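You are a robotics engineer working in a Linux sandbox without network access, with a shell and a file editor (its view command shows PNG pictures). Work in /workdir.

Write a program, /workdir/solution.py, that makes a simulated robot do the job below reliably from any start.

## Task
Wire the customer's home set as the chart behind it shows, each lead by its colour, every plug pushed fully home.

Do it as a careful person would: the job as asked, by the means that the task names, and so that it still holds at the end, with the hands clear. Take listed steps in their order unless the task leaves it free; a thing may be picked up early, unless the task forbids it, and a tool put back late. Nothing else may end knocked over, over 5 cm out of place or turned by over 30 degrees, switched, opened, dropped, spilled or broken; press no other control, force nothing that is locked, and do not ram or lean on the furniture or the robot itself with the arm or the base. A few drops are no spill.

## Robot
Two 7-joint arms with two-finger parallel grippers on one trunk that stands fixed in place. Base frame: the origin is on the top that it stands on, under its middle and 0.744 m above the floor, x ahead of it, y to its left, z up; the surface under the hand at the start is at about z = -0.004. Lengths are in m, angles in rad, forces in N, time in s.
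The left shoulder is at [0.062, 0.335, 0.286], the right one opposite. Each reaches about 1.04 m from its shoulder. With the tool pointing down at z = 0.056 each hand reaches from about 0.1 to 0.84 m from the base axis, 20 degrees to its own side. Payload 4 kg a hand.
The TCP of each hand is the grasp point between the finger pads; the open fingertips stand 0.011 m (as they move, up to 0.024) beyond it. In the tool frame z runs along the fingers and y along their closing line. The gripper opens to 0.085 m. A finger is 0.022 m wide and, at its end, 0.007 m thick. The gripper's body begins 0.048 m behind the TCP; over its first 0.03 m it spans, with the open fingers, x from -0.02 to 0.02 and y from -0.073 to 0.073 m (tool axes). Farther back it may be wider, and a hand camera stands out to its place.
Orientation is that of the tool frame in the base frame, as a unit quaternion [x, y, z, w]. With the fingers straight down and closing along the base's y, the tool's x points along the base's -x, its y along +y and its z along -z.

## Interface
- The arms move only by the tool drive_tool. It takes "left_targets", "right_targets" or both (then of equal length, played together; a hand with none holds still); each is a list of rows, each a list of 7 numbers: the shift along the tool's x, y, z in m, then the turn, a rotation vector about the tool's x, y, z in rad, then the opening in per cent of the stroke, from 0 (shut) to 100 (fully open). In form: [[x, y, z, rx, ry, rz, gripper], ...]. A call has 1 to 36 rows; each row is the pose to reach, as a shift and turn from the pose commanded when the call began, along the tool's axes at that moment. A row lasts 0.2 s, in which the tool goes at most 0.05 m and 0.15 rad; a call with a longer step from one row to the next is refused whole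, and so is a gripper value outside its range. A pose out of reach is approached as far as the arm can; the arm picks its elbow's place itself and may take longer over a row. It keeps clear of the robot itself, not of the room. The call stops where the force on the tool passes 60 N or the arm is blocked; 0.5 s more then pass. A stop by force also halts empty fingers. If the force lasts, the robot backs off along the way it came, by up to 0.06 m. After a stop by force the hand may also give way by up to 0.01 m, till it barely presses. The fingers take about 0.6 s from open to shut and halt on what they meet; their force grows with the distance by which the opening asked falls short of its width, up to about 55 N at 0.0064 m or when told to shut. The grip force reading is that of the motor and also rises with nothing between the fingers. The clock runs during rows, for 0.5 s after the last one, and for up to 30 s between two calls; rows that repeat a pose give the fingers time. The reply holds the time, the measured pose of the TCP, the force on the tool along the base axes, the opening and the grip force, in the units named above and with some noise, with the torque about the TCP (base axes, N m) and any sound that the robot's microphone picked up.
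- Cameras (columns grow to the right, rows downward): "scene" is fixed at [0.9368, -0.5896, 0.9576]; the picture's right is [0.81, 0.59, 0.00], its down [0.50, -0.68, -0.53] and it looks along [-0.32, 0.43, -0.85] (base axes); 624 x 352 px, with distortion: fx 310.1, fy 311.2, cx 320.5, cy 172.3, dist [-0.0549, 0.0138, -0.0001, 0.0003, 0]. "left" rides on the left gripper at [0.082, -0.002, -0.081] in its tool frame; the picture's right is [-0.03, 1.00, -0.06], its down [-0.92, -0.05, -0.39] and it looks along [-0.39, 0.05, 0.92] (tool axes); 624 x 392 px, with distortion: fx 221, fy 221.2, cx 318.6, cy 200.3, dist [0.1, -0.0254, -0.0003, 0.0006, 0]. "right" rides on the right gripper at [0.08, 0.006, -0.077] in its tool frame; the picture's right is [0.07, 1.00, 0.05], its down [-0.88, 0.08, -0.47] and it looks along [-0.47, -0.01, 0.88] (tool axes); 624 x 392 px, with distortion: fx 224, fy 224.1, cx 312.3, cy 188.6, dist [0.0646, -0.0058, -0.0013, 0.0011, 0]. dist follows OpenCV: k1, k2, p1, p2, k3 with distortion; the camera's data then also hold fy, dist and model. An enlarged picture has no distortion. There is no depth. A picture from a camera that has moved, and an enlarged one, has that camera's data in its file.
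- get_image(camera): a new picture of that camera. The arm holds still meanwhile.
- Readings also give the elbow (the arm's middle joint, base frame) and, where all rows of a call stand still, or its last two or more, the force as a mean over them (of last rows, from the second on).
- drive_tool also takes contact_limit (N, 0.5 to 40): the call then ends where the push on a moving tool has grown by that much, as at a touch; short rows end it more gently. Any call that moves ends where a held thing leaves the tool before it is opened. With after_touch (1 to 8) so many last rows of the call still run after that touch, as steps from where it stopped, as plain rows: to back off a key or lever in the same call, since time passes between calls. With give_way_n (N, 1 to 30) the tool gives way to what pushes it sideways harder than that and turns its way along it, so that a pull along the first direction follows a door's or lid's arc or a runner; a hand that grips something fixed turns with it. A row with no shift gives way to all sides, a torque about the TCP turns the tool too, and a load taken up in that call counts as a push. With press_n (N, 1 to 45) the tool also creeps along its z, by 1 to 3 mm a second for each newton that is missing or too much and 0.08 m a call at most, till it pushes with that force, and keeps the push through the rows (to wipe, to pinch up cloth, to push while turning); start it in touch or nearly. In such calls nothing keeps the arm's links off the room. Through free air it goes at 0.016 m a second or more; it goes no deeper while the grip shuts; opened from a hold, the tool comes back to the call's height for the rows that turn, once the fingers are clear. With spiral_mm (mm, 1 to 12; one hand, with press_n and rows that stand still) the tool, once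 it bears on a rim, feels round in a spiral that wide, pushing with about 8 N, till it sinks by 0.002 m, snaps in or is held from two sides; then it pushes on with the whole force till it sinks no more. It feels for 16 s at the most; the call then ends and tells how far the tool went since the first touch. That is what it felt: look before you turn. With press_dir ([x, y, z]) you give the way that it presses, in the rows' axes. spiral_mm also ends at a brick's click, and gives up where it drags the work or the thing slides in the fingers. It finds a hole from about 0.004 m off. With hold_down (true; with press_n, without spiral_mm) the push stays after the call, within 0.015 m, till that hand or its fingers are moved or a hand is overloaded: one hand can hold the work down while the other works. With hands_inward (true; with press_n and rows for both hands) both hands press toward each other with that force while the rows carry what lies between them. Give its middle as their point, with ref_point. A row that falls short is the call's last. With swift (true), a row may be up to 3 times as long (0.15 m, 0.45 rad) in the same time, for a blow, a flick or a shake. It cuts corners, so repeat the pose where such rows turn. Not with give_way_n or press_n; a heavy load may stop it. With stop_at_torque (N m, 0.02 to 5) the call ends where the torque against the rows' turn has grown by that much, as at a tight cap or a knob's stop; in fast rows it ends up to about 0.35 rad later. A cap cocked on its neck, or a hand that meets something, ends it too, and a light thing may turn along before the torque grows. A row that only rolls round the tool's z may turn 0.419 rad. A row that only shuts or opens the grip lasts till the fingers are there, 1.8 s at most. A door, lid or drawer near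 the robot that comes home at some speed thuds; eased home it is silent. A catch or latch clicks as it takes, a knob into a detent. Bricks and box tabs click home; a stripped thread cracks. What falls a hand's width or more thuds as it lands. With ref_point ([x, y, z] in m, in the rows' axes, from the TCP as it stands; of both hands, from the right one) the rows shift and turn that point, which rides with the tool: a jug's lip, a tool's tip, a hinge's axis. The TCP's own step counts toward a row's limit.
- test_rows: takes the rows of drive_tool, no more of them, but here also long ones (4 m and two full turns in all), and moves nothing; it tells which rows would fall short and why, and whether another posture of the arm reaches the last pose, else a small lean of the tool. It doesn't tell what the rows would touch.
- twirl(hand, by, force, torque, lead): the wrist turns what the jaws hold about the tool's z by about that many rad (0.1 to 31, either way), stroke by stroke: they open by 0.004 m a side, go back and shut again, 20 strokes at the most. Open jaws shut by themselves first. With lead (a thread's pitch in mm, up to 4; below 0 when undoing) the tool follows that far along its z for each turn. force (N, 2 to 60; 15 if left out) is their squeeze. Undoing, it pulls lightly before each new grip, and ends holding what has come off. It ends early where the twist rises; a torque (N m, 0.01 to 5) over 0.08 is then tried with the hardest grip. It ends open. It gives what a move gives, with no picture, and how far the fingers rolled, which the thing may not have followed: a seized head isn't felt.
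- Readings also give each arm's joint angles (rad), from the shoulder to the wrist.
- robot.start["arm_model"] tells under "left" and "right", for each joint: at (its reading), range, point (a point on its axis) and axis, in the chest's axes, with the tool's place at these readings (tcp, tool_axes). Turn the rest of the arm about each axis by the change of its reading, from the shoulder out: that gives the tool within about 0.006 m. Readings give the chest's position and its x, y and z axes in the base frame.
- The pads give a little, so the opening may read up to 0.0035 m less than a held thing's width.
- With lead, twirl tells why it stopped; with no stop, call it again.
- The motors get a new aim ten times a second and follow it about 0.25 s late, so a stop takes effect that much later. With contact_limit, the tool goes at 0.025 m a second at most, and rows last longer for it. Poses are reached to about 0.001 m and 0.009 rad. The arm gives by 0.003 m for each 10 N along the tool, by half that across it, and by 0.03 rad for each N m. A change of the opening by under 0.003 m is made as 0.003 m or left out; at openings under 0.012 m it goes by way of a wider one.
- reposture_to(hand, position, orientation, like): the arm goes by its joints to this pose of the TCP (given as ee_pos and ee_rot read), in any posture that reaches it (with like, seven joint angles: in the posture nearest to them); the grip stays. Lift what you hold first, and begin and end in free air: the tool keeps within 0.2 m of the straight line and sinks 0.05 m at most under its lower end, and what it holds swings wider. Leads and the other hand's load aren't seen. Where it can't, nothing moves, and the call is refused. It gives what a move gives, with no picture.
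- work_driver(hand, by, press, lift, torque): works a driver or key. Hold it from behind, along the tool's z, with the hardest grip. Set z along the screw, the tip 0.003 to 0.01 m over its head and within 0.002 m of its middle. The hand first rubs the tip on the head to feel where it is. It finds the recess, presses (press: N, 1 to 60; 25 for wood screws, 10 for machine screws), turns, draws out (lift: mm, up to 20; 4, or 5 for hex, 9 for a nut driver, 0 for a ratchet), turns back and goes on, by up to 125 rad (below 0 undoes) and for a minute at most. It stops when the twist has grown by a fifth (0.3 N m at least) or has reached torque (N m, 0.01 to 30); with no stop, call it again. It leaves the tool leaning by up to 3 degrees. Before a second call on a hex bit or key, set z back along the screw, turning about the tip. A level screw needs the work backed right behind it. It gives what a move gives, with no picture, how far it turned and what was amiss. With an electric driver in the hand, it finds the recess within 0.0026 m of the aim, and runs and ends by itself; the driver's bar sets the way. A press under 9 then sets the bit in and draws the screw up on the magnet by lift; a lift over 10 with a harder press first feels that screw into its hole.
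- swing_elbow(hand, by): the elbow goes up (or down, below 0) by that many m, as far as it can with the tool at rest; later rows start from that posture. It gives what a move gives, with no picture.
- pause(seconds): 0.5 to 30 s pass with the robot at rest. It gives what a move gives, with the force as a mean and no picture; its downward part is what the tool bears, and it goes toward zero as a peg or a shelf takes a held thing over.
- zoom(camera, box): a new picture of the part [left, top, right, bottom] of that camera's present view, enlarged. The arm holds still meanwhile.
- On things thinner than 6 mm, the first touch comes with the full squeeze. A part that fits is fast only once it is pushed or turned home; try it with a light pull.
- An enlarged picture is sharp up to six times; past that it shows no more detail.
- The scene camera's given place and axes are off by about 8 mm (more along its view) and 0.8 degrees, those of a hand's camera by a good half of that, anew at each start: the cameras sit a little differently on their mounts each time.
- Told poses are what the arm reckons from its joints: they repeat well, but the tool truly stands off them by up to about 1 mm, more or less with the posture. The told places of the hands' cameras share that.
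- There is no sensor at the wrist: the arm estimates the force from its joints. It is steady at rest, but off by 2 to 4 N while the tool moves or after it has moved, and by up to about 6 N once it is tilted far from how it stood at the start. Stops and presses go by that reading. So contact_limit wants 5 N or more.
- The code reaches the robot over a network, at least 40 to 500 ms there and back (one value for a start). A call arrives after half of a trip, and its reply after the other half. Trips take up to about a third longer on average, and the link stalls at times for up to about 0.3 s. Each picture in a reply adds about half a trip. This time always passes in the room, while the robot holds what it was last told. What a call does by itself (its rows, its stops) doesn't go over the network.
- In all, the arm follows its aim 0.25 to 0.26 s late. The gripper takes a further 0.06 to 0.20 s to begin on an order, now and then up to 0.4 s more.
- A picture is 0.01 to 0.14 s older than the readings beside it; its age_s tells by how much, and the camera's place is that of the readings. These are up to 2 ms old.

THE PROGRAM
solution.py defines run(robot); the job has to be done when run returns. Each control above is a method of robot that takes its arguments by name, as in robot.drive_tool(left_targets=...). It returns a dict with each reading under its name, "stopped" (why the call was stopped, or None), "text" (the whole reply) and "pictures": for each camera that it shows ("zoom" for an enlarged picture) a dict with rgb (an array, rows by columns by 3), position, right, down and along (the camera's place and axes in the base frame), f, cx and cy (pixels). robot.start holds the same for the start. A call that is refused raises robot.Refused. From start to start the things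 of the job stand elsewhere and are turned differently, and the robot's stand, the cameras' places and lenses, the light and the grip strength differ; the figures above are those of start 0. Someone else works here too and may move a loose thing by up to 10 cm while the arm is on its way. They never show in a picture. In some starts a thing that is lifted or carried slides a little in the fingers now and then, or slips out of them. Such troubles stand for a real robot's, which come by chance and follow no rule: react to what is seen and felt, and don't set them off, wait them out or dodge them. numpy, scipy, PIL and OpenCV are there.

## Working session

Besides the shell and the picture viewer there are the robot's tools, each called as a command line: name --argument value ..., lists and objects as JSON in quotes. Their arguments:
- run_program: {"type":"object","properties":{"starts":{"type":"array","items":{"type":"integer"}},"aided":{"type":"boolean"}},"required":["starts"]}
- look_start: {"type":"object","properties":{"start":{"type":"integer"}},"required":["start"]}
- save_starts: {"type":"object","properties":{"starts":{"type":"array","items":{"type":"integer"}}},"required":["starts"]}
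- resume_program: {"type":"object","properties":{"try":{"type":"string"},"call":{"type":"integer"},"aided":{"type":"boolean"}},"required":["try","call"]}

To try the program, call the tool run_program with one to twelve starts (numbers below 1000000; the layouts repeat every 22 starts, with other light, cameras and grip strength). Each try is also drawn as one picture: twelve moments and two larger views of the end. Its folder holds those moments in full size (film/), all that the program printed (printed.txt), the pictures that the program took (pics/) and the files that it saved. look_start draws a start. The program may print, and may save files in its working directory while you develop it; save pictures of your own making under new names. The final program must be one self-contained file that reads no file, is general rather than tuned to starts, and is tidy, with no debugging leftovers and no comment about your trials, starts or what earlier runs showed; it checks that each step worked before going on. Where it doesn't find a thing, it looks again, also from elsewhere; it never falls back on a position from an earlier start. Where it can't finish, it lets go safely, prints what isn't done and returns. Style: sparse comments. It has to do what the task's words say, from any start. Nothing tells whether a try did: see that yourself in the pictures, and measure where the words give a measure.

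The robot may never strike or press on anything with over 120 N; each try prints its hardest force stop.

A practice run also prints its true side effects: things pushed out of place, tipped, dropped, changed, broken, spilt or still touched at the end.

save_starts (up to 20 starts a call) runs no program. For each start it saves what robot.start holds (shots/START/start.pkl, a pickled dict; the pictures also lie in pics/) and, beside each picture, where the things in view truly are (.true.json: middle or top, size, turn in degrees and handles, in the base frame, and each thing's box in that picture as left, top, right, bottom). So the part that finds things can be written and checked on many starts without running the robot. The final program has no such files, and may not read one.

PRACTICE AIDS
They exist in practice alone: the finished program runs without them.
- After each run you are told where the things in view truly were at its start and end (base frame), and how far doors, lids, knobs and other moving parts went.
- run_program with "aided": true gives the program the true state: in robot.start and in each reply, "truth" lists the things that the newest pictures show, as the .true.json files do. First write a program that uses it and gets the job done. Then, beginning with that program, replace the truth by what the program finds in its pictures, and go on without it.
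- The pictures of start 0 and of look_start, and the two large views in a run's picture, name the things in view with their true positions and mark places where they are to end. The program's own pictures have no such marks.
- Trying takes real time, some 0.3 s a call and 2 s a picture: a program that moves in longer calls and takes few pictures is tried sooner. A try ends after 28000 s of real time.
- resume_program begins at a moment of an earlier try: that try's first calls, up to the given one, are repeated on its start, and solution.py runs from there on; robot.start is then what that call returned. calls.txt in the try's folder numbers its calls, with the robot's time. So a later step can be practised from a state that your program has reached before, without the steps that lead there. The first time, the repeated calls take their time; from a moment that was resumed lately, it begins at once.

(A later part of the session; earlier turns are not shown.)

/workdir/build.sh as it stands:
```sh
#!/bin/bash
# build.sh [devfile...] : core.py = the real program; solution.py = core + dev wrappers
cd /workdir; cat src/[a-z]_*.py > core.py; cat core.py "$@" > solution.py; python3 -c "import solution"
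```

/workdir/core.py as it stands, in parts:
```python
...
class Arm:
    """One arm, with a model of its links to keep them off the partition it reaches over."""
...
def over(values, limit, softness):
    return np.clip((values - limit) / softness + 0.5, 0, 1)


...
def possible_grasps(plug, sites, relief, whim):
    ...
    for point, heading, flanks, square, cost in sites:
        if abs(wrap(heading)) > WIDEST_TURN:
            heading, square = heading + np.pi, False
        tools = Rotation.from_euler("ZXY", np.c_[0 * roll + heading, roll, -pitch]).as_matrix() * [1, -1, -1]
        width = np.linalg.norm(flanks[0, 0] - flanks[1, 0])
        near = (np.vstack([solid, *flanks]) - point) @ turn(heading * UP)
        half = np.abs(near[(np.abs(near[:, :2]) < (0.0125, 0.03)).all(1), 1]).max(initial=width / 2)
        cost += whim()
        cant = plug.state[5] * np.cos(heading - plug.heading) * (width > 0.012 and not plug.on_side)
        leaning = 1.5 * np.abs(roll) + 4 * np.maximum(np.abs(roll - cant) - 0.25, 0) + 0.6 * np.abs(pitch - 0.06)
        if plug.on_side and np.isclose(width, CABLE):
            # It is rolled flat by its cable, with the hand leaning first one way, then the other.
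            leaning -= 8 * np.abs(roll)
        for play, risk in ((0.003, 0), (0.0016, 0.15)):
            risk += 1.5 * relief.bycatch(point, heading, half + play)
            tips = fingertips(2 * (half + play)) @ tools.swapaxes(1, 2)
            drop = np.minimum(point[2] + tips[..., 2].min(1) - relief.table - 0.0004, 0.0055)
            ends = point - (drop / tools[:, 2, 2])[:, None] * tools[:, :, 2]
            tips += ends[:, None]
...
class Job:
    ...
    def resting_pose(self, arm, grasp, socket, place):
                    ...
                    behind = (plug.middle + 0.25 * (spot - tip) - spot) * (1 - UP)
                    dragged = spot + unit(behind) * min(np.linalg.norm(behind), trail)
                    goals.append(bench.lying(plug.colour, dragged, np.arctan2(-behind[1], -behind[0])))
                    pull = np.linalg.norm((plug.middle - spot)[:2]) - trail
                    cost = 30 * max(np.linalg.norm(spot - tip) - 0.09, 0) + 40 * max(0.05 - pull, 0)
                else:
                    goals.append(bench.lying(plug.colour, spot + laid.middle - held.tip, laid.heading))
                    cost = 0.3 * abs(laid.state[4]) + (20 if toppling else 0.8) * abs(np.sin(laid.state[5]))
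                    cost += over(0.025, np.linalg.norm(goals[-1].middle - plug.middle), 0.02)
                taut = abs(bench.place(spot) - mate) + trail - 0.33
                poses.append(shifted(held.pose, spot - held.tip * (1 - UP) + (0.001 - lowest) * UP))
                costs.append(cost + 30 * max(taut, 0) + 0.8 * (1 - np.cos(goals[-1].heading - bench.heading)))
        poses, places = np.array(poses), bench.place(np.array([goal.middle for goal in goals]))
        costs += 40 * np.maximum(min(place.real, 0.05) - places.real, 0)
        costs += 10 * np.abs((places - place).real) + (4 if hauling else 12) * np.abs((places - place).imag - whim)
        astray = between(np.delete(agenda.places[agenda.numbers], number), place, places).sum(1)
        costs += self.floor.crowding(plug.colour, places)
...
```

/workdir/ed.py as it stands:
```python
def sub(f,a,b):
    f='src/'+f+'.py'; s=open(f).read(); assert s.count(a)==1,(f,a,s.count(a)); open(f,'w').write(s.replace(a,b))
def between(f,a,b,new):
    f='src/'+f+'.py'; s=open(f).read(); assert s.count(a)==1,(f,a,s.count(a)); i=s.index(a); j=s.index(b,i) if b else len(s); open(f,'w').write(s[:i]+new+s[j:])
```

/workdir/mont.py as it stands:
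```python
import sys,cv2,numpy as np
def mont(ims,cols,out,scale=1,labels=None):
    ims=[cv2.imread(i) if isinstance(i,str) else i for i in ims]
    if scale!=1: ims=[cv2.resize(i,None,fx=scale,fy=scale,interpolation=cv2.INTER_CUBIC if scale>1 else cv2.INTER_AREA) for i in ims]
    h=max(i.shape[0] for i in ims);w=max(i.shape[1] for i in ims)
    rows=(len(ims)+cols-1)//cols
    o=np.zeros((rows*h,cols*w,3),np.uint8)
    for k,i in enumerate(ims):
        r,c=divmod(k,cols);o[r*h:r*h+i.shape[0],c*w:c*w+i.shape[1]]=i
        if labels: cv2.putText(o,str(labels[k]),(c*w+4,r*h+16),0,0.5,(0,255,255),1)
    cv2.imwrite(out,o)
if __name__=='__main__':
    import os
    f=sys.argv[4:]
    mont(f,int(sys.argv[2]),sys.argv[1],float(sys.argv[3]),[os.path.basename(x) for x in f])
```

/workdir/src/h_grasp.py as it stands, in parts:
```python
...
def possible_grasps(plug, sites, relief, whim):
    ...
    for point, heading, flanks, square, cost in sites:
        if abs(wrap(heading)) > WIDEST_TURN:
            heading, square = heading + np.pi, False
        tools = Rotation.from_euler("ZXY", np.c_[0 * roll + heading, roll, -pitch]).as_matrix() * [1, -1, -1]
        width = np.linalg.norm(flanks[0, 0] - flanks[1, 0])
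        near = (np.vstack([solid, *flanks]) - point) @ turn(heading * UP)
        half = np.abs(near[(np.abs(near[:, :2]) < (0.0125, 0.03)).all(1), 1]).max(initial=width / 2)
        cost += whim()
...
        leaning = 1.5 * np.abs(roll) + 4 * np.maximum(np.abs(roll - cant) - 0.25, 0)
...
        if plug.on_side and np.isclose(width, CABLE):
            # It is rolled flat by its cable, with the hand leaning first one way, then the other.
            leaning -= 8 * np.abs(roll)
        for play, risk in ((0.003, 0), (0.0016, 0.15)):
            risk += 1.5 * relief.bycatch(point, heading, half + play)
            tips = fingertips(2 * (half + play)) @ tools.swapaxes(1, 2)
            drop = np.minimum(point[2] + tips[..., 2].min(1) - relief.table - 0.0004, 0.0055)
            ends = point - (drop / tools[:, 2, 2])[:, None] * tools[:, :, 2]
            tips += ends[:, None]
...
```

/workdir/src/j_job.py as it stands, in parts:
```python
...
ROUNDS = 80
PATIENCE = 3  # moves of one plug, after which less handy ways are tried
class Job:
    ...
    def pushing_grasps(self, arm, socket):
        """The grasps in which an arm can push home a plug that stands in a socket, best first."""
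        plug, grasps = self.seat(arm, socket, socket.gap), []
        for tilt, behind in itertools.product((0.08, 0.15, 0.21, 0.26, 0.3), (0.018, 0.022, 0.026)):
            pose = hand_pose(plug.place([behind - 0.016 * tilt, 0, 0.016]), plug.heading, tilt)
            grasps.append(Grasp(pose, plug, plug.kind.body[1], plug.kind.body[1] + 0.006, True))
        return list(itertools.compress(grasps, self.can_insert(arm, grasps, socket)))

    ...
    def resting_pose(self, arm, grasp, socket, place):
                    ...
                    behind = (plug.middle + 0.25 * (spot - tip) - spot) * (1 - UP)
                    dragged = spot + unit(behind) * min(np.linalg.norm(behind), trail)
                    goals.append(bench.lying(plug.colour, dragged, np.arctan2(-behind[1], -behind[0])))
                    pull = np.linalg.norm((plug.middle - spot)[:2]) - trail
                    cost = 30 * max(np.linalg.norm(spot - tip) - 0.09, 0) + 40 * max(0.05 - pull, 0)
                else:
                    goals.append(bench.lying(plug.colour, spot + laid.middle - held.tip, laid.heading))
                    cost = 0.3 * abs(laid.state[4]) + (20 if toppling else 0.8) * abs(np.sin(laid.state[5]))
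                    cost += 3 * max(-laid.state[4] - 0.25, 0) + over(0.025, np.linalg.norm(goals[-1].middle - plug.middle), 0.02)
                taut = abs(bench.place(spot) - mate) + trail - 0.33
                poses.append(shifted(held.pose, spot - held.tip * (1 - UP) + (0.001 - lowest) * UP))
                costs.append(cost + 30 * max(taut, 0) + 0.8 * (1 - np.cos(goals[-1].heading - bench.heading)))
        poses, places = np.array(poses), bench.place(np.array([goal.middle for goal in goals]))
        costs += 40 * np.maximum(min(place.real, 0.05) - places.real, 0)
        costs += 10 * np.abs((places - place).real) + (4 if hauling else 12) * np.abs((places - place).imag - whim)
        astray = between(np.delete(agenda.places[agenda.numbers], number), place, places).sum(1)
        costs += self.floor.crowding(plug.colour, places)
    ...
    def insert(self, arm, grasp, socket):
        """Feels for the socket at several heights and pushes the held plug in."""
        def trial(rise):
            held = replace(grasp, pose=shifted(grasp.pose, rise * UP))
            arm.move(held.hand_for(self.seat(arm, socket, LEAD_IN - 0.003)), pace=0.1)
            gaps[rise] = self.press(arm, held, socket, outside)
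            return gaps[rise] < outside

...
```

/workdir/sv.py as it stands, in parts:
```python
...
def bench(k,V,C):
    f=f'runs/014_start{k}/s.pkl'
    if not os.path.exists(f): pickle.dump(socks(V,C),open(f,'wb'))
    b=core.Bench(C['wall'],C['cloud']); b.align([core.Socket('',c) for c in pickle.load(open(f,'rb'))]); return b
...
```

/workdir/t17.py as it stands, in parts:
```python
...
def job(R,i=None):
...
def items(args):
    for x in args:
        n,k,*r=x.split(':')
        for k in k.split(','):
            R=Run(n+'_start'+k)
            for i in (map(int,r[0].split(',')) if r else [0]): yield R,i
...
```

```bash
cd /workdir && python - <<'E'
from ed import *
sub('h_grasp','''        cant = plug.state[5] * np.cos(heading - plug.heading) * (width > 0.012 and not plug.on_side)
        leaning = 1.5 * np.abs(roll) + 4 * np.maximum(np.abs(roll - cant) - 0.25, 0) + 0.6 * np.abs(pitch - 0.06)
''','''        rise, cant = plug.state[4:6] * np.cos(heading - plug.heading) * (width > 0.011 and not plug.on_side)
        leaning = 1.5 * np.abs(roll) + 4 * np.maximum(np.abs(roll - cant) - 0.25, 0)
        leaning += 0.6 * np.abs(pitch - 0.06) + 3 * np.maximum(-rise - pitch - 0.25, 0)
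''')
sub('j_job','''                    cost += over(0.025''','''                    cost += 3 * max(-laid.state[4] - 0.25, 0) + over(0.025''')
E
sed -n '/^def possible_grasps/,$p' src/h_grasp.py | head -24; python mkresume.py 020_start44 21 9
```

```text
def possible_grasps(plug, sites, relief, whim):
    """Grasps from above, each as deep as what lies around allows."""
    pitch, roll = np.reshape(np.meshgrid((-0.2, -0.1, 0, 0.08, 0.15, 0.21, 0.26, 0.3, 0.37, 0.45, 0.55, 0.68),
                                         (0, -0.13, 0.13, -0.27, 0.27)), (2, -1))
    solid = plug.place(np.vstack([np.linspace(part, part[::-1] * [1, 0, 0] + part * [0, 1, 1], 8).reshape(-1, 3)
                                  for part in plug.kind.parts()]))
    for point, heading, flanks, square, cost in sites:
        if abs(wrap(heading)) > WIDEST_TURN:
            heading, square = heading + np.pi, False
        tools = Rotation.from_euler("ZXY", np.c_[0 * roll + heading, roll, -pitch]).as_matrix() * [1, -1, -1]
        width = np.linalg.norm(flanks[0, 0] - flanks[1, 0])
        near = (np.vstack([solid, *flanks]) - point) @ turn(heading * UP)
        half = np.abs(near[(np.abs(near[:, :2]) < (0.0125, 0.03)).all(1), 1]).max(initial=width / 2)
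        cost += whim()
        rise, cant = plug.state[4:6] * np.cos(heading - plug.heading) * (width > 0.011 and not plug.on_side)
        leaning = 1.5 * np.abs(roll) + 4 * np.maximum(np.abs(roll - cant) - 0.25, 0)
        leaning += 0.6 * np.abs(pitch - 0.06) + 3 * np.maximum(-rise - pitch - 0.25, 0)
        if plug.on_side and np.isclose(width, CABLE):
            # It is rolled flat by its cable, with the hand leaning first one way, then the other.
            leaning -= 8 * np.abs(roll)
        for play, risk in ((0.003, 0), (0.0016, 0.15)):
            risk += 1.5 * relief.bycatch(point, heading, half + play)
            tips = fingertips(2 * (half + play)) @ tools.swapaxes(1, 2)
            drop = np.minimum(point[2] + tips[..., 2].min(1) - relief.table - 0.0004, 0.0055)
resume 020_start44 at 822
```

resume_program --try "020_start44" --call 822

```text
start 44: the program ran to its end; ended at 1998 s after 238 calls; force stops 0; side effects: none; picture: runs/032_start44/film.png
truly, at the start (base frame, m): green lead middle [0.75, -0.302, -0.002]; green plug middle [0.691, -0.407, 0.002], turned 142.0 degrees; green plug middle [0.666, -0.358, 0.002], turned 149.0 degrees; black lead middle [0.763, -0.53, -0.001]; black plug middle [0.698, -0.473, 0.002], turned 60.0 degrees; black plug middle [0.649, -0.5, 0.001], turned 59.0 degrees; red lead middle [0.736, -0.028, -0.002]; red plug middle [0.627, -0.074, 0.002], turned 93.0 degrees; red plug middle [0.629, -0.005, 0.002], turned 112.0 degrees; yellow lead middle [0.718, 0.171, -0.002]; yellow plug middle [0.666, 0.096, 0.002], turned 134.0 degrees; yellow plug middle [0.614, 0.119, 0.002], turned 82.0 degrees; blue lead middle [0.725, -0.206, -0.002]; blue plug middle [0.618, -0.261, 0.002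], turned 108.0 degrees; blue plug middle [0.621, -0.186, 0.002], turned 82.0 degrees; white lead middle [0.671, 0.282, -0.002]
truly, at the end (base frame, m): green lead middle [0.698, -0.388, 0.011]; green plug middle [0.598, -0.481, 0.027], turned 92.0 degrees; green plug middle [0.592, -0.307, 0.027], turned 92.0 degrees; black lead middle [0.691, -0.339, 0.028]; black plug middle [0.592, -0.268, 0.028], turned 91.0 degrees; black plug middle [0.596, -0.387, 0.027], turned -88.0 degrees; red lead middle [0.695, -0.194, 0.011]; red plug middle [0.589, -0.229, 0.027], turned 92.0 degrees; red plug middle [0.586, -0.15, 0.027], turned 92.0 degrees; yellow lead middle [0.655, 0.016, 0.027]; yellow plug middle [0.577, 0.106, 0.027], turned 92.0 degrees; yellow plug middle [0.584, -0.105, 0.027], turned 94.0 degrees; blue lead middle [0.689, -0.024, 0.009]; blue plug middle [0.583, -0.061, 0.027], turned 92.0 degrees; blue plug middle [0.58, 0.022, 0.027], turned 91.0 degrees; white lead middle [0.669, 0.203, 0.02]
```

```bash
cd /workdir && python rv.py $(ls runs | tail -1) | cut -c1-260
```

```text
== 032_start44 L0 cpu [38] t [1998.2]  
0 n8 l yellow(76,561|-96) s0.7>9 i0.8 z8 st12(98,589|83) c1.8 t0.15 ROLL-1.4 w12.0
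1 n43 l yellow(39,503|-91) s0.6>9!560 i0.8 z20 st4(82,463|-49) c2.8 t0.30 HAUL34(68,462) h0.00[0.0,0.0] w2.5
2 n81 r yellow(72,460|59) s0.6>9 i0.8 z20 st4(25,586|-17) c0.5 t0.28 ROLL1.5 w2.8
3 n110 l yellow(55,525|40) s0.8>9 i0.9 z11 st4(103,586|89) c1.7 t0.29 ROLL1.1 w2.0
4 n140 l yellow(90,521|-135) s0.8>9 i0.8 z13 st12(68,588|-61) c2.0 t0.20 ROLL0.8 w18.5
5 n172 l yellow(69,560|-116) s0.6>9 i0.6 z15 SQ c1.1 t0.34 ROLL0.6 w14.0 ih0.55[1.5] P 13.3/9 13.3/14 7.0/11 4.0/12 1.2/19* 1.2/24* seat0.8[-1.1,-0.4]
6 n210 FINAL min0.53 gap-1.2,-0.2
   n 7 {}
```

```bash
cd /workdir && ./build.sh devlog.py && cp -r src v/src_033
cat > t76.py <<'E'
from t17 import *
for R,i in items(sys.argv[1:]):
    j=job(R); print(R.name,'L%d'%(int(R.name[9:])%22),[(a.name[0],[len(j.pushing_grasps(a,s)) if s in a.sockets else '-' for s in R.bench.sockets]) for a in j.arms])
E
python t76.py 025:122,123,125,129,131 026:133,134,136 024:104 | tr -d "'," ; python t17.py 025:123,125,131 026:133 | cut -c1-220
```

```text
025_start122 L12 [(l [- - - - - - - - - - 2 8]) (r [8 8 8 8 8 8 8 8 8 8 3 -])]
025_start123 L13 [(l [- - - - - - - - - - - 4]) (r [8 9 8 8 8 8 8 8 8 7 2 -])]
025_start125 L15 [(l [- - - - - - - - - 3 6 9]) (r [8 8 8 8 8 8 8 8 9 7 1 -])]
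025_start129 L19 [(l [- - - - - - - - 5 8 8 8]) (r [8 8 8 8 8 8 8 8 6 - - -])]
025_start131 L21 [(l [- - - - - - - - - 2 6 8]) (r [8 8 8 8 8 8 8 8 8 6 1 -])]
026_start133 L1 [(l [- - - - - - - 5 8 8 8 8]) (r [9 8 8 8 8 8 8 8 1 - - -])]
026_start134 L2 [(l [- - - - - 7 8 8 8 8 9 9]) (r [8 8 8 8 8 8 8 8 - - - -])]
026_start136 L4 [(l [- - - - - - 5 8 8 8 8 8]) (r [9 8 8 8 8 8 8 8 4 - - -])]
024_start104 L16 [(l [- - - - - - - 1 8 8 8 8]) (r [8 8 8 8 8 8 8 8 5 - - -])]
123 L13 0 r 24 c47.2 2>32 6>44 0>8 8 4>36 7>40 11>72 3 2 10>62 10 11 0>-4 4 7>32 9 1 5>36 6>40 7>44 5 6 7 0 | gre#2blu red#-2yel REM [] [] [10.  8.]
125 L15 0 l 24 c39.7 10>60 0>2 4>34 5>40 11>72 8>44 2 6>48 9>56 4>28 5 7>38 3 1 10 9 0 6>52 8>48 7 6 8 11 4 | bla#-2gre gre>blu yel#-2whi REM [ 5  9 11] [] [10.  9.]
131 L21 0 r 21 c25.3 2>18 0>10 4>24 5>32 6>52 9>58 10 0 11 3>14 4 2>10 3 2 5 8>48 1 7 9 6 8 | blu<red REM [0 5 9] [] [9. 7.]
133 L1 0 r 21 c46.2 8>48 0>6 10>68 11>74 9>60 1 3>32 2 0 3 7 9 11 10 4>32 5>38 4 5 6>38 6 8 | bla#-2gre blu#2red red<yel REM [ 6 11] [] [9. 8.]
```

run_program --starts '[142,143,144,145,146,147,148,149,150,151]'

```text
start 142: the program ran to its end; ended at 2269 s after 1000 calls; force stops 0; side effects: none; picture: runs/033_start142/film.png
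truly, at the start (base frame, m): green lead middle [0.77, -0.192, -0.001]; green plug middle [0.683, -0.23, 0.003], turned 74.0 degrees; green plug middle [0.653, -0.213, 0.003], turned 115.0 degrees; black lead middle [0.873, -0.38, -0.003]; black plug middle [0.79, -0.367, 0.003], turned 71.0 degrees; black plug middle [0.75, -0.345, 0.003], turned 87.0 degrees; red lead middle [0.775, 0.11, 0.001]; red plug middle [0.667, 0.095, 0.003], turned 88.0 degrees; red plug middle [0.666, 0.115, 0.004], turned 98.0 degrees; yellow lead middle [0.75, 0.168, 0.003]; yellow plug middle [0.648, 0.157, 0.003], turned 88.0 degrees; yellow plug middle [0.648, 0.242, 0.003], turned 59.0 degrees; blue lead middle [0.746, 0.01, -0.001]; blue plug middle [0.705, -0.086, 0.003], turned 146.0 degrees; blue plug middle [0.628, -0.042, 0.003], turned 122.0 degrees; white lead middle [0.732, 0.427, -0.001]
truly, at the end (base frame, m): green lead middle [0.698, -0.309, 0.014]; green plug middle [0.59, -0.393, 0.03], turned 89.0 degrees; green plug middle [0.595, -0.22, 0.031], turned 88.0 degrees; black lead middle [0.703, -0.25, 0.013]; black plug middle [0.594, -0.299, 0.031], turned 89.0 degrees; black plug middle [0.598, -0.179, 0.03], turned 88.0 degrees; red lead middle [0.707, -0.1, 0.013]; red plug middle [0.597, -0.138, 0.03], turned 89.0 degrees; red plug middle [0.6, -0.064, 0.031], turned 88.0 degrees; yellow lead middle [0.705, 0.085, 0.015]; yellow plug middle [0.601, -0.017, 0.031], turned 89.0 degrees; yellow plug middle [0.607, 0.193, 0.03], turned 88.0 degrees; blue lead middle [0.708, 0.048, 0.011]; blue plug middle [0.602, 0.03, 0.03], turned 88.0 degrees; blue plug middle [0.605, 0.111, 0.03], turned 88.0 degrees; white lead middle [0.721, 0.288, 0.013]

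start 143: the program ran to its end; ended at 1907 s after 905 calls; force stops 0; side effects: none; picture: runs/033_start143/film.png
truly, at the start (base frame, m): green lead middle [0.756, -0.45, -0.004]; green plug middle [0.637, -0.486, 0.0], turned 94.0 degrees; green plug middle [0.658, -0.381, 0.0], turned 68.0 degrees; black lead middle [0.715, -0.529, -0.004]; black plug middle [0.645, -0.574, -0.001], turned 87.0 degrees; black plug middle [0.576, -0.474, -0.001], turned 64.0 degrees; red lead middle [0.775, -0.146, -0.004]; red plug middle [0.681, -0.151, 0.0], turned 76.0 degrees; red plug middle [0.654, -0.115, 0.0], turned 95.0 degrees; yellow lead middle [0.878, -0.035, -0.004]; yellow plug middle [0.743, -0.042, 0.0], turned 90.0 degrees; yellow plug middle [0.799, -0.001, 0.0], turned 97.0 degrees; blue lead middle [0.719, -0.24, -0.003]; blue plug middle [0.624, -0.302, 0.0], turned 136.0 degrees; blue plug middle [0.644, -0.303, 0.0], turned 146.0 degrees; white lead middle [0.825, 0.225, -0.004]
truly, at the end (base frame, m): green lead middle [0.662, -0.49, 0.009]; green plug middle [0.542, -0.559, 0.026], turned 79.0 degrees; green plug middle [0.574, -0.388, 0.026], turned 79.0 degrees; black lead middle [0.677, -0.435, 0.009]; black plug middle [0.561, -0.467, 0.026], turned 79.0 degrees; black plug middle [0.584, -0.349, 0.026], turned 79.0 degrees; red lead middle [0.7, -0.303, 0.01]; red plug middle [0.59, -0.309, 0.026], turned 79.0 degrees; red plug middle [0.604, -0.235, 0.026], turned 79.0 degrees; yellow lead middle [0.731, -0.105, 0.012]; yellow plug middle [0.612, -0.189, 0.026], turned 80.0 degrees; yellow plug middle [0.652, 0.018, 0.026], turned 79.0 degrees; blue lead middle [0.735, -0.122, 0.011]; blue plug middle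 [0.636, -0.064, 0.026], turned -101.0 degrees; blue plug middle [0.621, -0.144, 0.026], turned -101.0 degrees; white lead middle [0.775, 0.087, 0.009]

start 144: the program ran to its end; ended at 1939 s after 928 calls; force stops 0; side effects: none; picture: runs/033_start144/film.png
truly, at the start (base frame, m): green lead middle [0.79, -0.54, -0.003]; green plug middle [0.687, -0.474, 0.001], turned 50.0 degrees; green plug middle [0.733, -0.452, 0.001], turned 45.0 degrees; black lead middle [0.65, -0.742, -0.003]; black plug middle [0.538, -0.742, 0.0], turned 61.0 degrees; black plug middle [0.577, -0.627, 0.0], turned 43.0 degrees; red lead middle [0.807, -0.241, -0.003]; red plug middle [0.698, -0.299, 0.001], turned 103.0 degrees; red plug middle [0.706, -0.242, 0.001], turned 116.0 degrees; yellow lead middle [0.858, -0.131, -0.003]; yellow plug middle [0.791, -0.123, 0.001], turned 53.0 degrees; yellow plug middle [0.739, -0.044, 0.001], turned 61.0 degrees; blue lead middle [0.724, -0.405, -0.003]; blue plug middle [0.609, -0.434, 0.001], turned 65.0 degrees; blue plug middle [0.632, -0.383, 0.001], turned 65.0 degrees; white lead middle [0.857, -0.021, -0.003]
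truly, at the end (base frame, m): green lead middle [0.665, -0.583, 0.01]; green plug middle [0.545, -0.648, 0.027], turned 79.0 degrees; green plug middle [0.578, -0.478, 0.028], turned 79.0 degrees; black lead middle [0.682, -0.519, 0.011]; black plug middle [0.564, -0.556, 0.027], turned 79.0 degrees; black plug middle [0.587, -0.439, 0.027], turned 79.0 degrees; red lead middle [0.707, -0.383, 0.01]; red plug middle [0.593, -0.398, 0.028], turned 79.0 degrees; red plug middle [0.607, -0.325, 0.027], turned 79.0 degrees; yellow lead middle [0.733, -0.199, 0.011]; yellow plug middle [0.616, -0.279, 0.027], turned 80.0 degrees; yellow plug middle [0.656, -0.072, 0.028], turned 79.0 degrees; blue lead middle [0.735, -0.172, 0.01]; blue plug middle [0.625, -0.233, 0.027], turned 79.0 degrees; blue plug middle [0.64, -0.153, 0.027], turned 79.0 degrees; white lead middle [0.784, 0.007, 0.01]

start 145: the program ran to its end; ended at 2810 s after 1170 calls; force stops 0; side effects: none; picture: runs/033_start145/film.png
truly, at the start (base frame, m): green lead middle [0.817, -0.48, 0.004]; green plug middle [0.718, -0.53, 0.006], turned 106.0 degrees; green plug middle [0.703, -0.478, 0.007], turned 96.0 degrees; black lead middle [0.682, -0.66, 0.002]; black plug middle [0.538, -0.667, 0.006], turned 85.0 degrees; black plug middle [0.642, -0.551, 0.006], turned 47.0 degrees; red lead middle [0.758, -0.222, 0.003]; red plug middle [0.656, -0.272, 0.006], turned 102.0 degrees; red plug middle [0.645, -0.218, 0.006], turned 100.0 degrees; yellow lead middle [0.792, -0.164, 0.003]; yellow plug middle [0.686, -0.157, 0.007], turned 70.0 degrees; yellow plug middle [0.689, -0.108, 0.006], turned 74.0 degrees; blue lead middle [0.772, -0.425, 0.006]; blue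 plug middle [0.694, -0.374, 0.006], turned 33.0 degrees; blue plug middle [0.696, -0.338, 0.006], turned 49.0 degrees; white lead middle [0.818, -0.045, 0.002]
truly, at the end (base frame, m): green lead middle [0.649, -0.596, 0.018]; green plug middle [0.526, -0.657, 0.033], turned 77.0 degrees; green plug middle [0.567, -0.488, 0.033], turned 76.0 degrees; black lead middle [0.668, -0.536, 0.016]; black plug middle [0.55, -0.566, 0.033], turned 77.0 degrees; black plug middle [0.578, -0.449, 0.033], turned 77.0 degrees; red lead middle [0.7, -0.4, 0.016]; red plug middle [0.586, -0.409, 0.033], turned 77.0 degrees; red plug middle [0.603, -0.336, 0.033], turned 77.0 degrees; yellow lead middle [0.736, -0.211, 0.014]; yellow plug middle [0.614, -0.291, 0.033], turned 77.0 degrees; yellow plug middle [0.663, -0.086, 0.033], turned 76.0 degrees; blue lead middle [0.734, -0.24, 0.016]; blue plug middle [0.625, -0.246, 0.033], turned 77.0 degrees; blue plug middle [0.644, -0.166, 0.032], turned 78.0 degrees; white lead middle [0.794, -0.014, 0.016]

start 146: the program ran to its end; ended at 1803 s after 858 calls; force stops 0; side effects: none; picture: runs/033_start146/film.png
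truly, at the start (base frame, m): green lead middle [0.776, -0.153, -0.003]; green plug middle [0.712, -0.239, 0.0], turned 126.0 degrees; green plug middle [0.655, -0.176, 0.0], turned 102.0 degrees; black lead middle [0.854, -0.427, -0.003]; black plug middle [0.762, -0.411, 0.0], turned 73.0 degrees; black plug middle [0.74, -0.392, 0.0], turned 77.0 degrees; red lead middle [0.782, 0.021, -0.003]; red plug middle [0.646, -0.004, 0.0], turned 86.0 degrees; red plug middle [0.706, 0.076, 0.0], turned 104.0 degrees; yellow lead middle [0.754, 0.117, -0.001]; yellow plug middle [0.638, 0.139, 0.0], turned 74.0 degrees; yellow plug middle [0.666, 0.166, 0.0], turned 74.0 degrees; blue lead middle [0.735, -0.016, -0.001]; blue plug middle [0.706, -0.133, 0.0], turned 167.0 degrees; blue plug middle [0.674, -0.094, 0.001], turned 163.0 degrees; white lead middle [0.789, 0.42, -0.003]
truly, at the end (base frame, m): green lead middle [0.756, -0.316, 0.009]; green plug middle [0.66, -0.414, 0.026], turned 94.0 degrees; green plug middle [0.647, -0.24, 0.026], turned 94.0 degrees; black lead middle [0.758, -0.256, 0.01]; black plug middle [0.654, -0.32, 0.026], turned 95.0 degrees; black plug middle [0.646, -0.201, 0.026], turned 94.0 degrees; red lead middle [0.746, -0.126, 0.01]; red plug middle [0.641, -0.161, 0.026], turned 94.0 degrees; red plug middle [0.635, -0.084, 0.026], turned 94.0 degrees; yellow lead middle [0.724, 0.074, 0.013]; yellow plug middle [0.632, -0.039, 0.026], turned 94.0 degrees; yellow plug middle [0.616, 0.172, 0.026], turned 94.0 degrees; blue lead middle [0.733, 0.048, 0.009]; blue plug middle [0.629, 0.006, 0.026], turned 94.0 degrees; blue plug middle [0.622, 0.089, 0.026], turned 94.0 degrees; white lead middle [0.719, 0.277, 0.009]

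start 147: the program ran to its end; ended at 2637 s after 1228 calls; force stops 0; side effects: none; picture: runs/033_start147/film.png
truly, at the start (base frame, m): green lead middle [0.773, -0.524, -0.006]; green plug middle [0.664, -0.461, -0.004], turned 52.0 degrees; green plug middle [0.726, -0.433, -0.003], turned 48.0 degrees; black lead middle [0.707, -0.598, -0.005]; black plug middle [0.587, -0.655, -0.004], turned 110.0 degrees; black plug middle [0.615, -0.568, -0.004], turned 110.0 degrees; red lead middle [0.775, -0.302, -0.008]; red plug middle [0.681, -0.222, -0.004], turned 18.0 degrees; red plug middle [0.802, -0.175, -0.004], turned 6.0 degrees; yellow lead middle [0.853, -0.116, -0.006]; yellow plug middle [0.743, -0.072, -0.004], turned 56.0 degrees; yellow plug middle [0.784, -0.036, -0.004], turned 58.0 degrees; blue lead middle [0.742, -0.411, -0.008]; blue plug middle [0.63, -0.397, -0.004], turned 69.0 degrees; blue plug middle [0.65, -0.345, -0.004], turned 69.0 degrees; white lead middle [0.88, -0.033, -0.007]
truly, at the end (base frame, m): green lead middle [0.68, -0.551, 0.004]; green plug middle [0.563, -0.624, 0.023], turned 81.0 degrees; green plug middle [0.591, -0.453, 0.023], turned 81.0 degrees; black lead middle [0.695, -0.492, 0.005]; black plug middle [0.58, -0.532, 0.023], turned 80.0 degrees; black plug middle [0.599, -0.413, 0.023], turned 80.0 degrees; red lead middle [0.718, -0.346, 0.006]; red plug middle [0.604, -0.372, 0.023], turned 81.0 degrees; red plug middle [0.616, -0.299, 0.023], turned 81.0 degrees; yellow lead middle [0.74, -0.164, 0.005]; yellow plug middle [0.624, -0.253, 0.023], turned 81.0 degrees; yellow plug middle [0.658, -0.046, 0.023], turned 80.0 degrees; blue lead middle [0.744, -0.189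, 0.006]; blue plug middle [0.631, -0.207, 0.023], turned 81.0 degrees; blue plug middle [0.644, -0.127, 0.023], turned 80.0 degrees; white lead middle [0.78, 0.026, 0.005]

start 148: the program ran to its end; ended at 2005 s after 883 calls; force stops 0; side effects: none; picture: runs/033_start148/film.png
truly, at the start (base frame, m): green lead middle [0.855, -0.337, -0.004]; green plug middle [0.726, -0.284, 0.0], turned 81.0 degrees; green plug middle [0.805, -0.287, 0.0], turned 62.0 degrees; black lead middle [0.796, -0.426, -0.004]; black plug middle [0.698, -0.501, 0.0], turned 117.0 degrees; black plug middle [0.683, -0.412, 0.0], turned 107.0 degrees; red lead middle [0.815, -0.019, -0.004]; red plug middle [0.685, -0.092, 0.0], turned 89.0 degrees; red plug middle [0.741, 0.014, 0.0], turned 97.0 degrees; yellow lead middle [0.864, 0.162, -0.004]; yellow plug middle [0.796, 0.101, 0.0], turned 102.0 degrees; yellow plug middle [0.726, 0.173, 0.0], turned 86.0 degrees; blue lead middle [0.814, -0.086, -0.002]; blue plug middle [0.78, -0.151, 0.0], turned 107.0 degrees; blue plug middle [0.709, -0.173, 0.0], turned 139.0 degrees; white lead middle [0.764, 0.249, -0.004]
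truly, at the end (base frame, m): green lead middle [0.748, -0.383, 0.014]; green plug middle [0.667, -0.292, 0.027], turned 94.0 degrees; green plug middle [0.68, -0.464, 0.028], turned 94.0 degrees; black lead middle [0.778, -0.303, 0.01]; black plug middle [0.674, -0.37, 0.027], turned 95.0 degrees; black plug middle [0.665, -0.251, 0.027], turned 94.0 degrees; red lead middle [0.758, -0.142, 0.009]; red plug middle [0.66, -0.21, 0.027], turned 94.0 degrees; red plug middle [0.654, -0.137, 0.027], turned 94.0 degrees; yellow lead middle [0.743, 0.023, 0.009]; yellow plug middle [0.651, -0.089, 0.027], turned 95.0 degrees; yellow plug middle [0.634, 0.12, 0.027], turned 94.0 degrees; blue lead middle [0.751, 0.013, 0.01]; blue plug middle [0.647, -0.042, 0.028], turned 94.0 degrees; blue plug middle [0.641, 0.038, 0.027], turned 94.0 degrees; white lead middle [0.736, 0.231, 0.009]

start 149: the program ran to its end; ended at 12 s after 4 calls; force stops 0; side effects: none; picture: runs/033_start149/film.png
truly, at the start (base frame, m): green lead middle [0.819, -0.306, -0.004]; green plug middle [0.688, -0.351, 0.0], turned 102.0 degrees; green plug middle [0.736, -0.24, 0.0], turned 80.0 degrees; black lead middle [0.885, -0.496, -0.004]; black plug middle [0.756, -0.531, -0.001], turned 94.0 degrees; black plug middle [0.797, -0.453, -0.001], turned 84.0 degrees; red lead middle [0.861, -0.019, -0.001]; red plug middle [0.759, -0.087, 0.0], turned 105.0 degrees; red plug middle [0.746, 0.008, 0.0], turned 99.0 degrees; yellow lead middle [0.767, 0.005, -0.004]; yellow plug middle [0.654, -0.004, 0.0], turned 80.0 degrees; yellow plug middle [0.663, 0.051, 0.0], turned 80.0 degrees; blue lead middle [0.9, -0.103, -0.002]; blue plug middle [0.816,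 -0.172, 0.0], turned 107.0 degrees; blue plug middle [0.793, -0.128, 0.0], turned 96.0 degrees; white lead middle [0.816, 0.179, -0.004]
truly, at the end (base frame, m): green lead middle [0.819, -0.306, -0.004]; green plug middle [0.688, -0.351, 0.0], turned 102.0 degrees; green plug middle [0.736, -0.24, 0.0], turned 80.0 degrees; black lead middle [0.885, -0.496, -0.004]; black plug middle [0.756, -0.531, -0.001], turned 94.0 degrees; black plug middle [0.797, -0.453, -0.001], turned 84.0 degrees; red lead middle [0.861, -0.019, -0.001]; red plug middle [0.759, -0.087, 0.0], turned 105.0 degrees; red plug middle [0.746, 0.008, 0.0], turned 99.0 degrees; yellow lead middle [0.767, 0.005, -0.004]; yellow plug middle [0.654, -0.004, 0.0], turned 80.0 degrees; yellow plug middle [0.663, 0.051, 0.0], turned 80.0 degrees; blue lead middle [0.9, -0.103, -0.002]; blue plug middle [0.816, -0.172, 0.0], turned 107.0 degrees; blue plug middle [0.793, -0.128, 0.0], turned 96.0 degrees; white lead middle [0.816, 0.179, -0.004]
CRASH Refused('it found no way there; nothing moved') [('run', 2158), ('wire', 2137), ('orient', 1600), ('reposture', 458), ('call', 2193), ('call', 68), ('_answer', 54)]

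start 150: the program ran to its end; ended at 1512 s after 781 calls; force stops 0; side effects: none; picture: runs/033_start150/film.png
truly, at the start (base frame, m): green lead middle [0.895, -0.245, -0.005]; green plug middle [0.79, -0.292, -0.002], turned 103.0 degrees; green plug middle [0.794, -0.228, 0.0], turned 101.0 degrees; black lead middle [0.795, -0.346, -0.006]; black plug middle [0.682, -0.348, -0.002], turned 77.0 degrees; black plug middle [0.694, -0.293, -0.002], turned 77.0 degrees; red lead middle [0.774, -0.125, -0.006]; red plug middle [0.682, -0.087, -0.002], turned 50.0 degrees; red plug middle [0.685, -0.053, -0.002], turned 70.0 degrees; yellow lead middle [0.811, 0.108, -0.006]; yellow plug middle [0.688, 0.167, -0.002], turned 57.0 degrees; yellow plug middle [0.757, 0.17, -0.002], turned 71.0 degrees; blue lead middle [0.773, -0.159, -0.004]; blue plug middle [0.701, -0.24, -0.002], turned 149.0 degrees; blue plug middle [0.66, -0.188, -0.002], turned 126.0 degrees; white lead middle [0.787, 0.276, -0.006]
truly, at the end (base frame, m): green lead middle [0.714, -0.374, 0.008]; green plug middle [0.609, -0.451, 0.025], turned 86.0 degrees; green plug middle [0.621, -0.279, 0.025], turned 86.0 degrees; black lead middle [0.73, -0.302, 0.008]; black plug middle [0.617, -0.357, 0.025], turned 86.0 degrees; black plug middle [0.626, -0.238, 0.025], turned 86.0 degrees; red lead middle [0.735, -0.178, 0.008]; red plug middle [0.627, -0.196, 0.025], turned 86.0 degrees; red plug middle [0.633, -0.123, 0.025], turned 86.0 degrees; yellow lead middle [0.745, 0.023, 0.01]; yellow plug middle [0.636, -0.076, 0.025], turned 86.0 degrees; yellow plug middle [0.652, 0.134, 0.025], turned 85.0 degrees; blue lead middle [0.742, -0.027, 0.008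]; blue plug middle [0.64, -0.029, 0.025], turned 84.0 degrees; blue plug middle [0.645, 0.052, 0.025], turned 86.0 degrees; white lead middle [0.77, 0.223, 0.008]

start 151: the program ran to its end; ended at 1472 s after 744 calls; force stops 0; side effects: none; picture: runs/033_start151/film.png
truly, at the start (base frame, m): green lead middle [0.804, -0.404, 0.0]; green plug middle [0.677, -0.433, 0.003], turned 82.0 degrees; green plug middle [0.721, -0.314, 0.003], turned 78.0 degrees; black lead middle [0.739, -0.508, 0.001]; black plug middle [0.617, -0.579, 0.003], turned 113.0 degrees; black plug middle [0.649, -0.464, 0.003], turned 104.0 degrees; red lead middle [0.841, -0.051, 0.001]; red plug middle [0.741, -0.098, 0.004], turned 101.0 degrees; red plug middle [0.727, -0.047, 0.003], turned 100.0 degrees; yellow lead middle [0.768, 0.123, 0.0]; yellow plug middle [0.663, 0.084, 0.003], turned 134.0 degrees; yellow plug middle [0.695, 0.067, 0.004], turned 97.0 degrees; blue lead middle [0.827, -0.144, 0.001]; blue plug middle [0.73, -0.209, 0.003], turned 108.0 degrees; blue plug middle [0.716, -0.152, 0.003], turned 109.0 degrees; white lead middle [0.824, 0.163, 0.001]
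truly, at the end (base frame, m): green lead middle [0.678, -0.459, 0.013]; green plug middle [0.562, -0.524, 0.03], turned 82.0 degrees; green plug middle [0.588, -0.352, 0.03], turned 81.0 degrees; black lead middle [0.693, -0.39, 0.014]; black plug middle [0.578, -0.431, 0.03], turned 82.0 degrees; black plug middle [0.596, -0.313, 0.03], turned 81.0 degrees; red lead middle [0.707, -0.218, 0.017]; red plug middle [0.6, -0.272, 0.03], turned 82.0 degrees; red plug middle [0.612, -0.197, 0.03], turned 84.0 degrees; yellow lead middle [0.707, -0.053, 0.025]; yellow plug middle [0.65, 0.056, 0.03], turned 81.0 degrees; yellow plug middle [0.619, -0.152, 0.03], turned 82.0 degrees; blue lead middle [0.738, -0.092, 0.014]; blue plug middle [0.626, -0.106, 0.03], turned 81.0 degrees; blue plug middle [0.638, -0.026, 0.03], turned 82.0 degrees; white lead middle [0.776, 0.147, 0.013]
```

```bash
cd /workdir && wc -l src/*.py && ls runs | tail -15
```

```text
   117 src/a_base.py
   134 src/b_view.py
   245 src/c_arm.py
    84 src/d_wall.py
   134 src/e_socket.py
   318 src/f_plug.py
   120 src/g_lead.py
   201 src/h_grasp.py
   142 src/i_plan.py
   673 src/j_job.py
  2168 total
028_start138
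029_start44
030_start44
031_start44
032_start44
033_start142
033_start143
033_start144
033_start145
033_start146
033_start147
033_start148
033_start149
033_start150
033_start151
```

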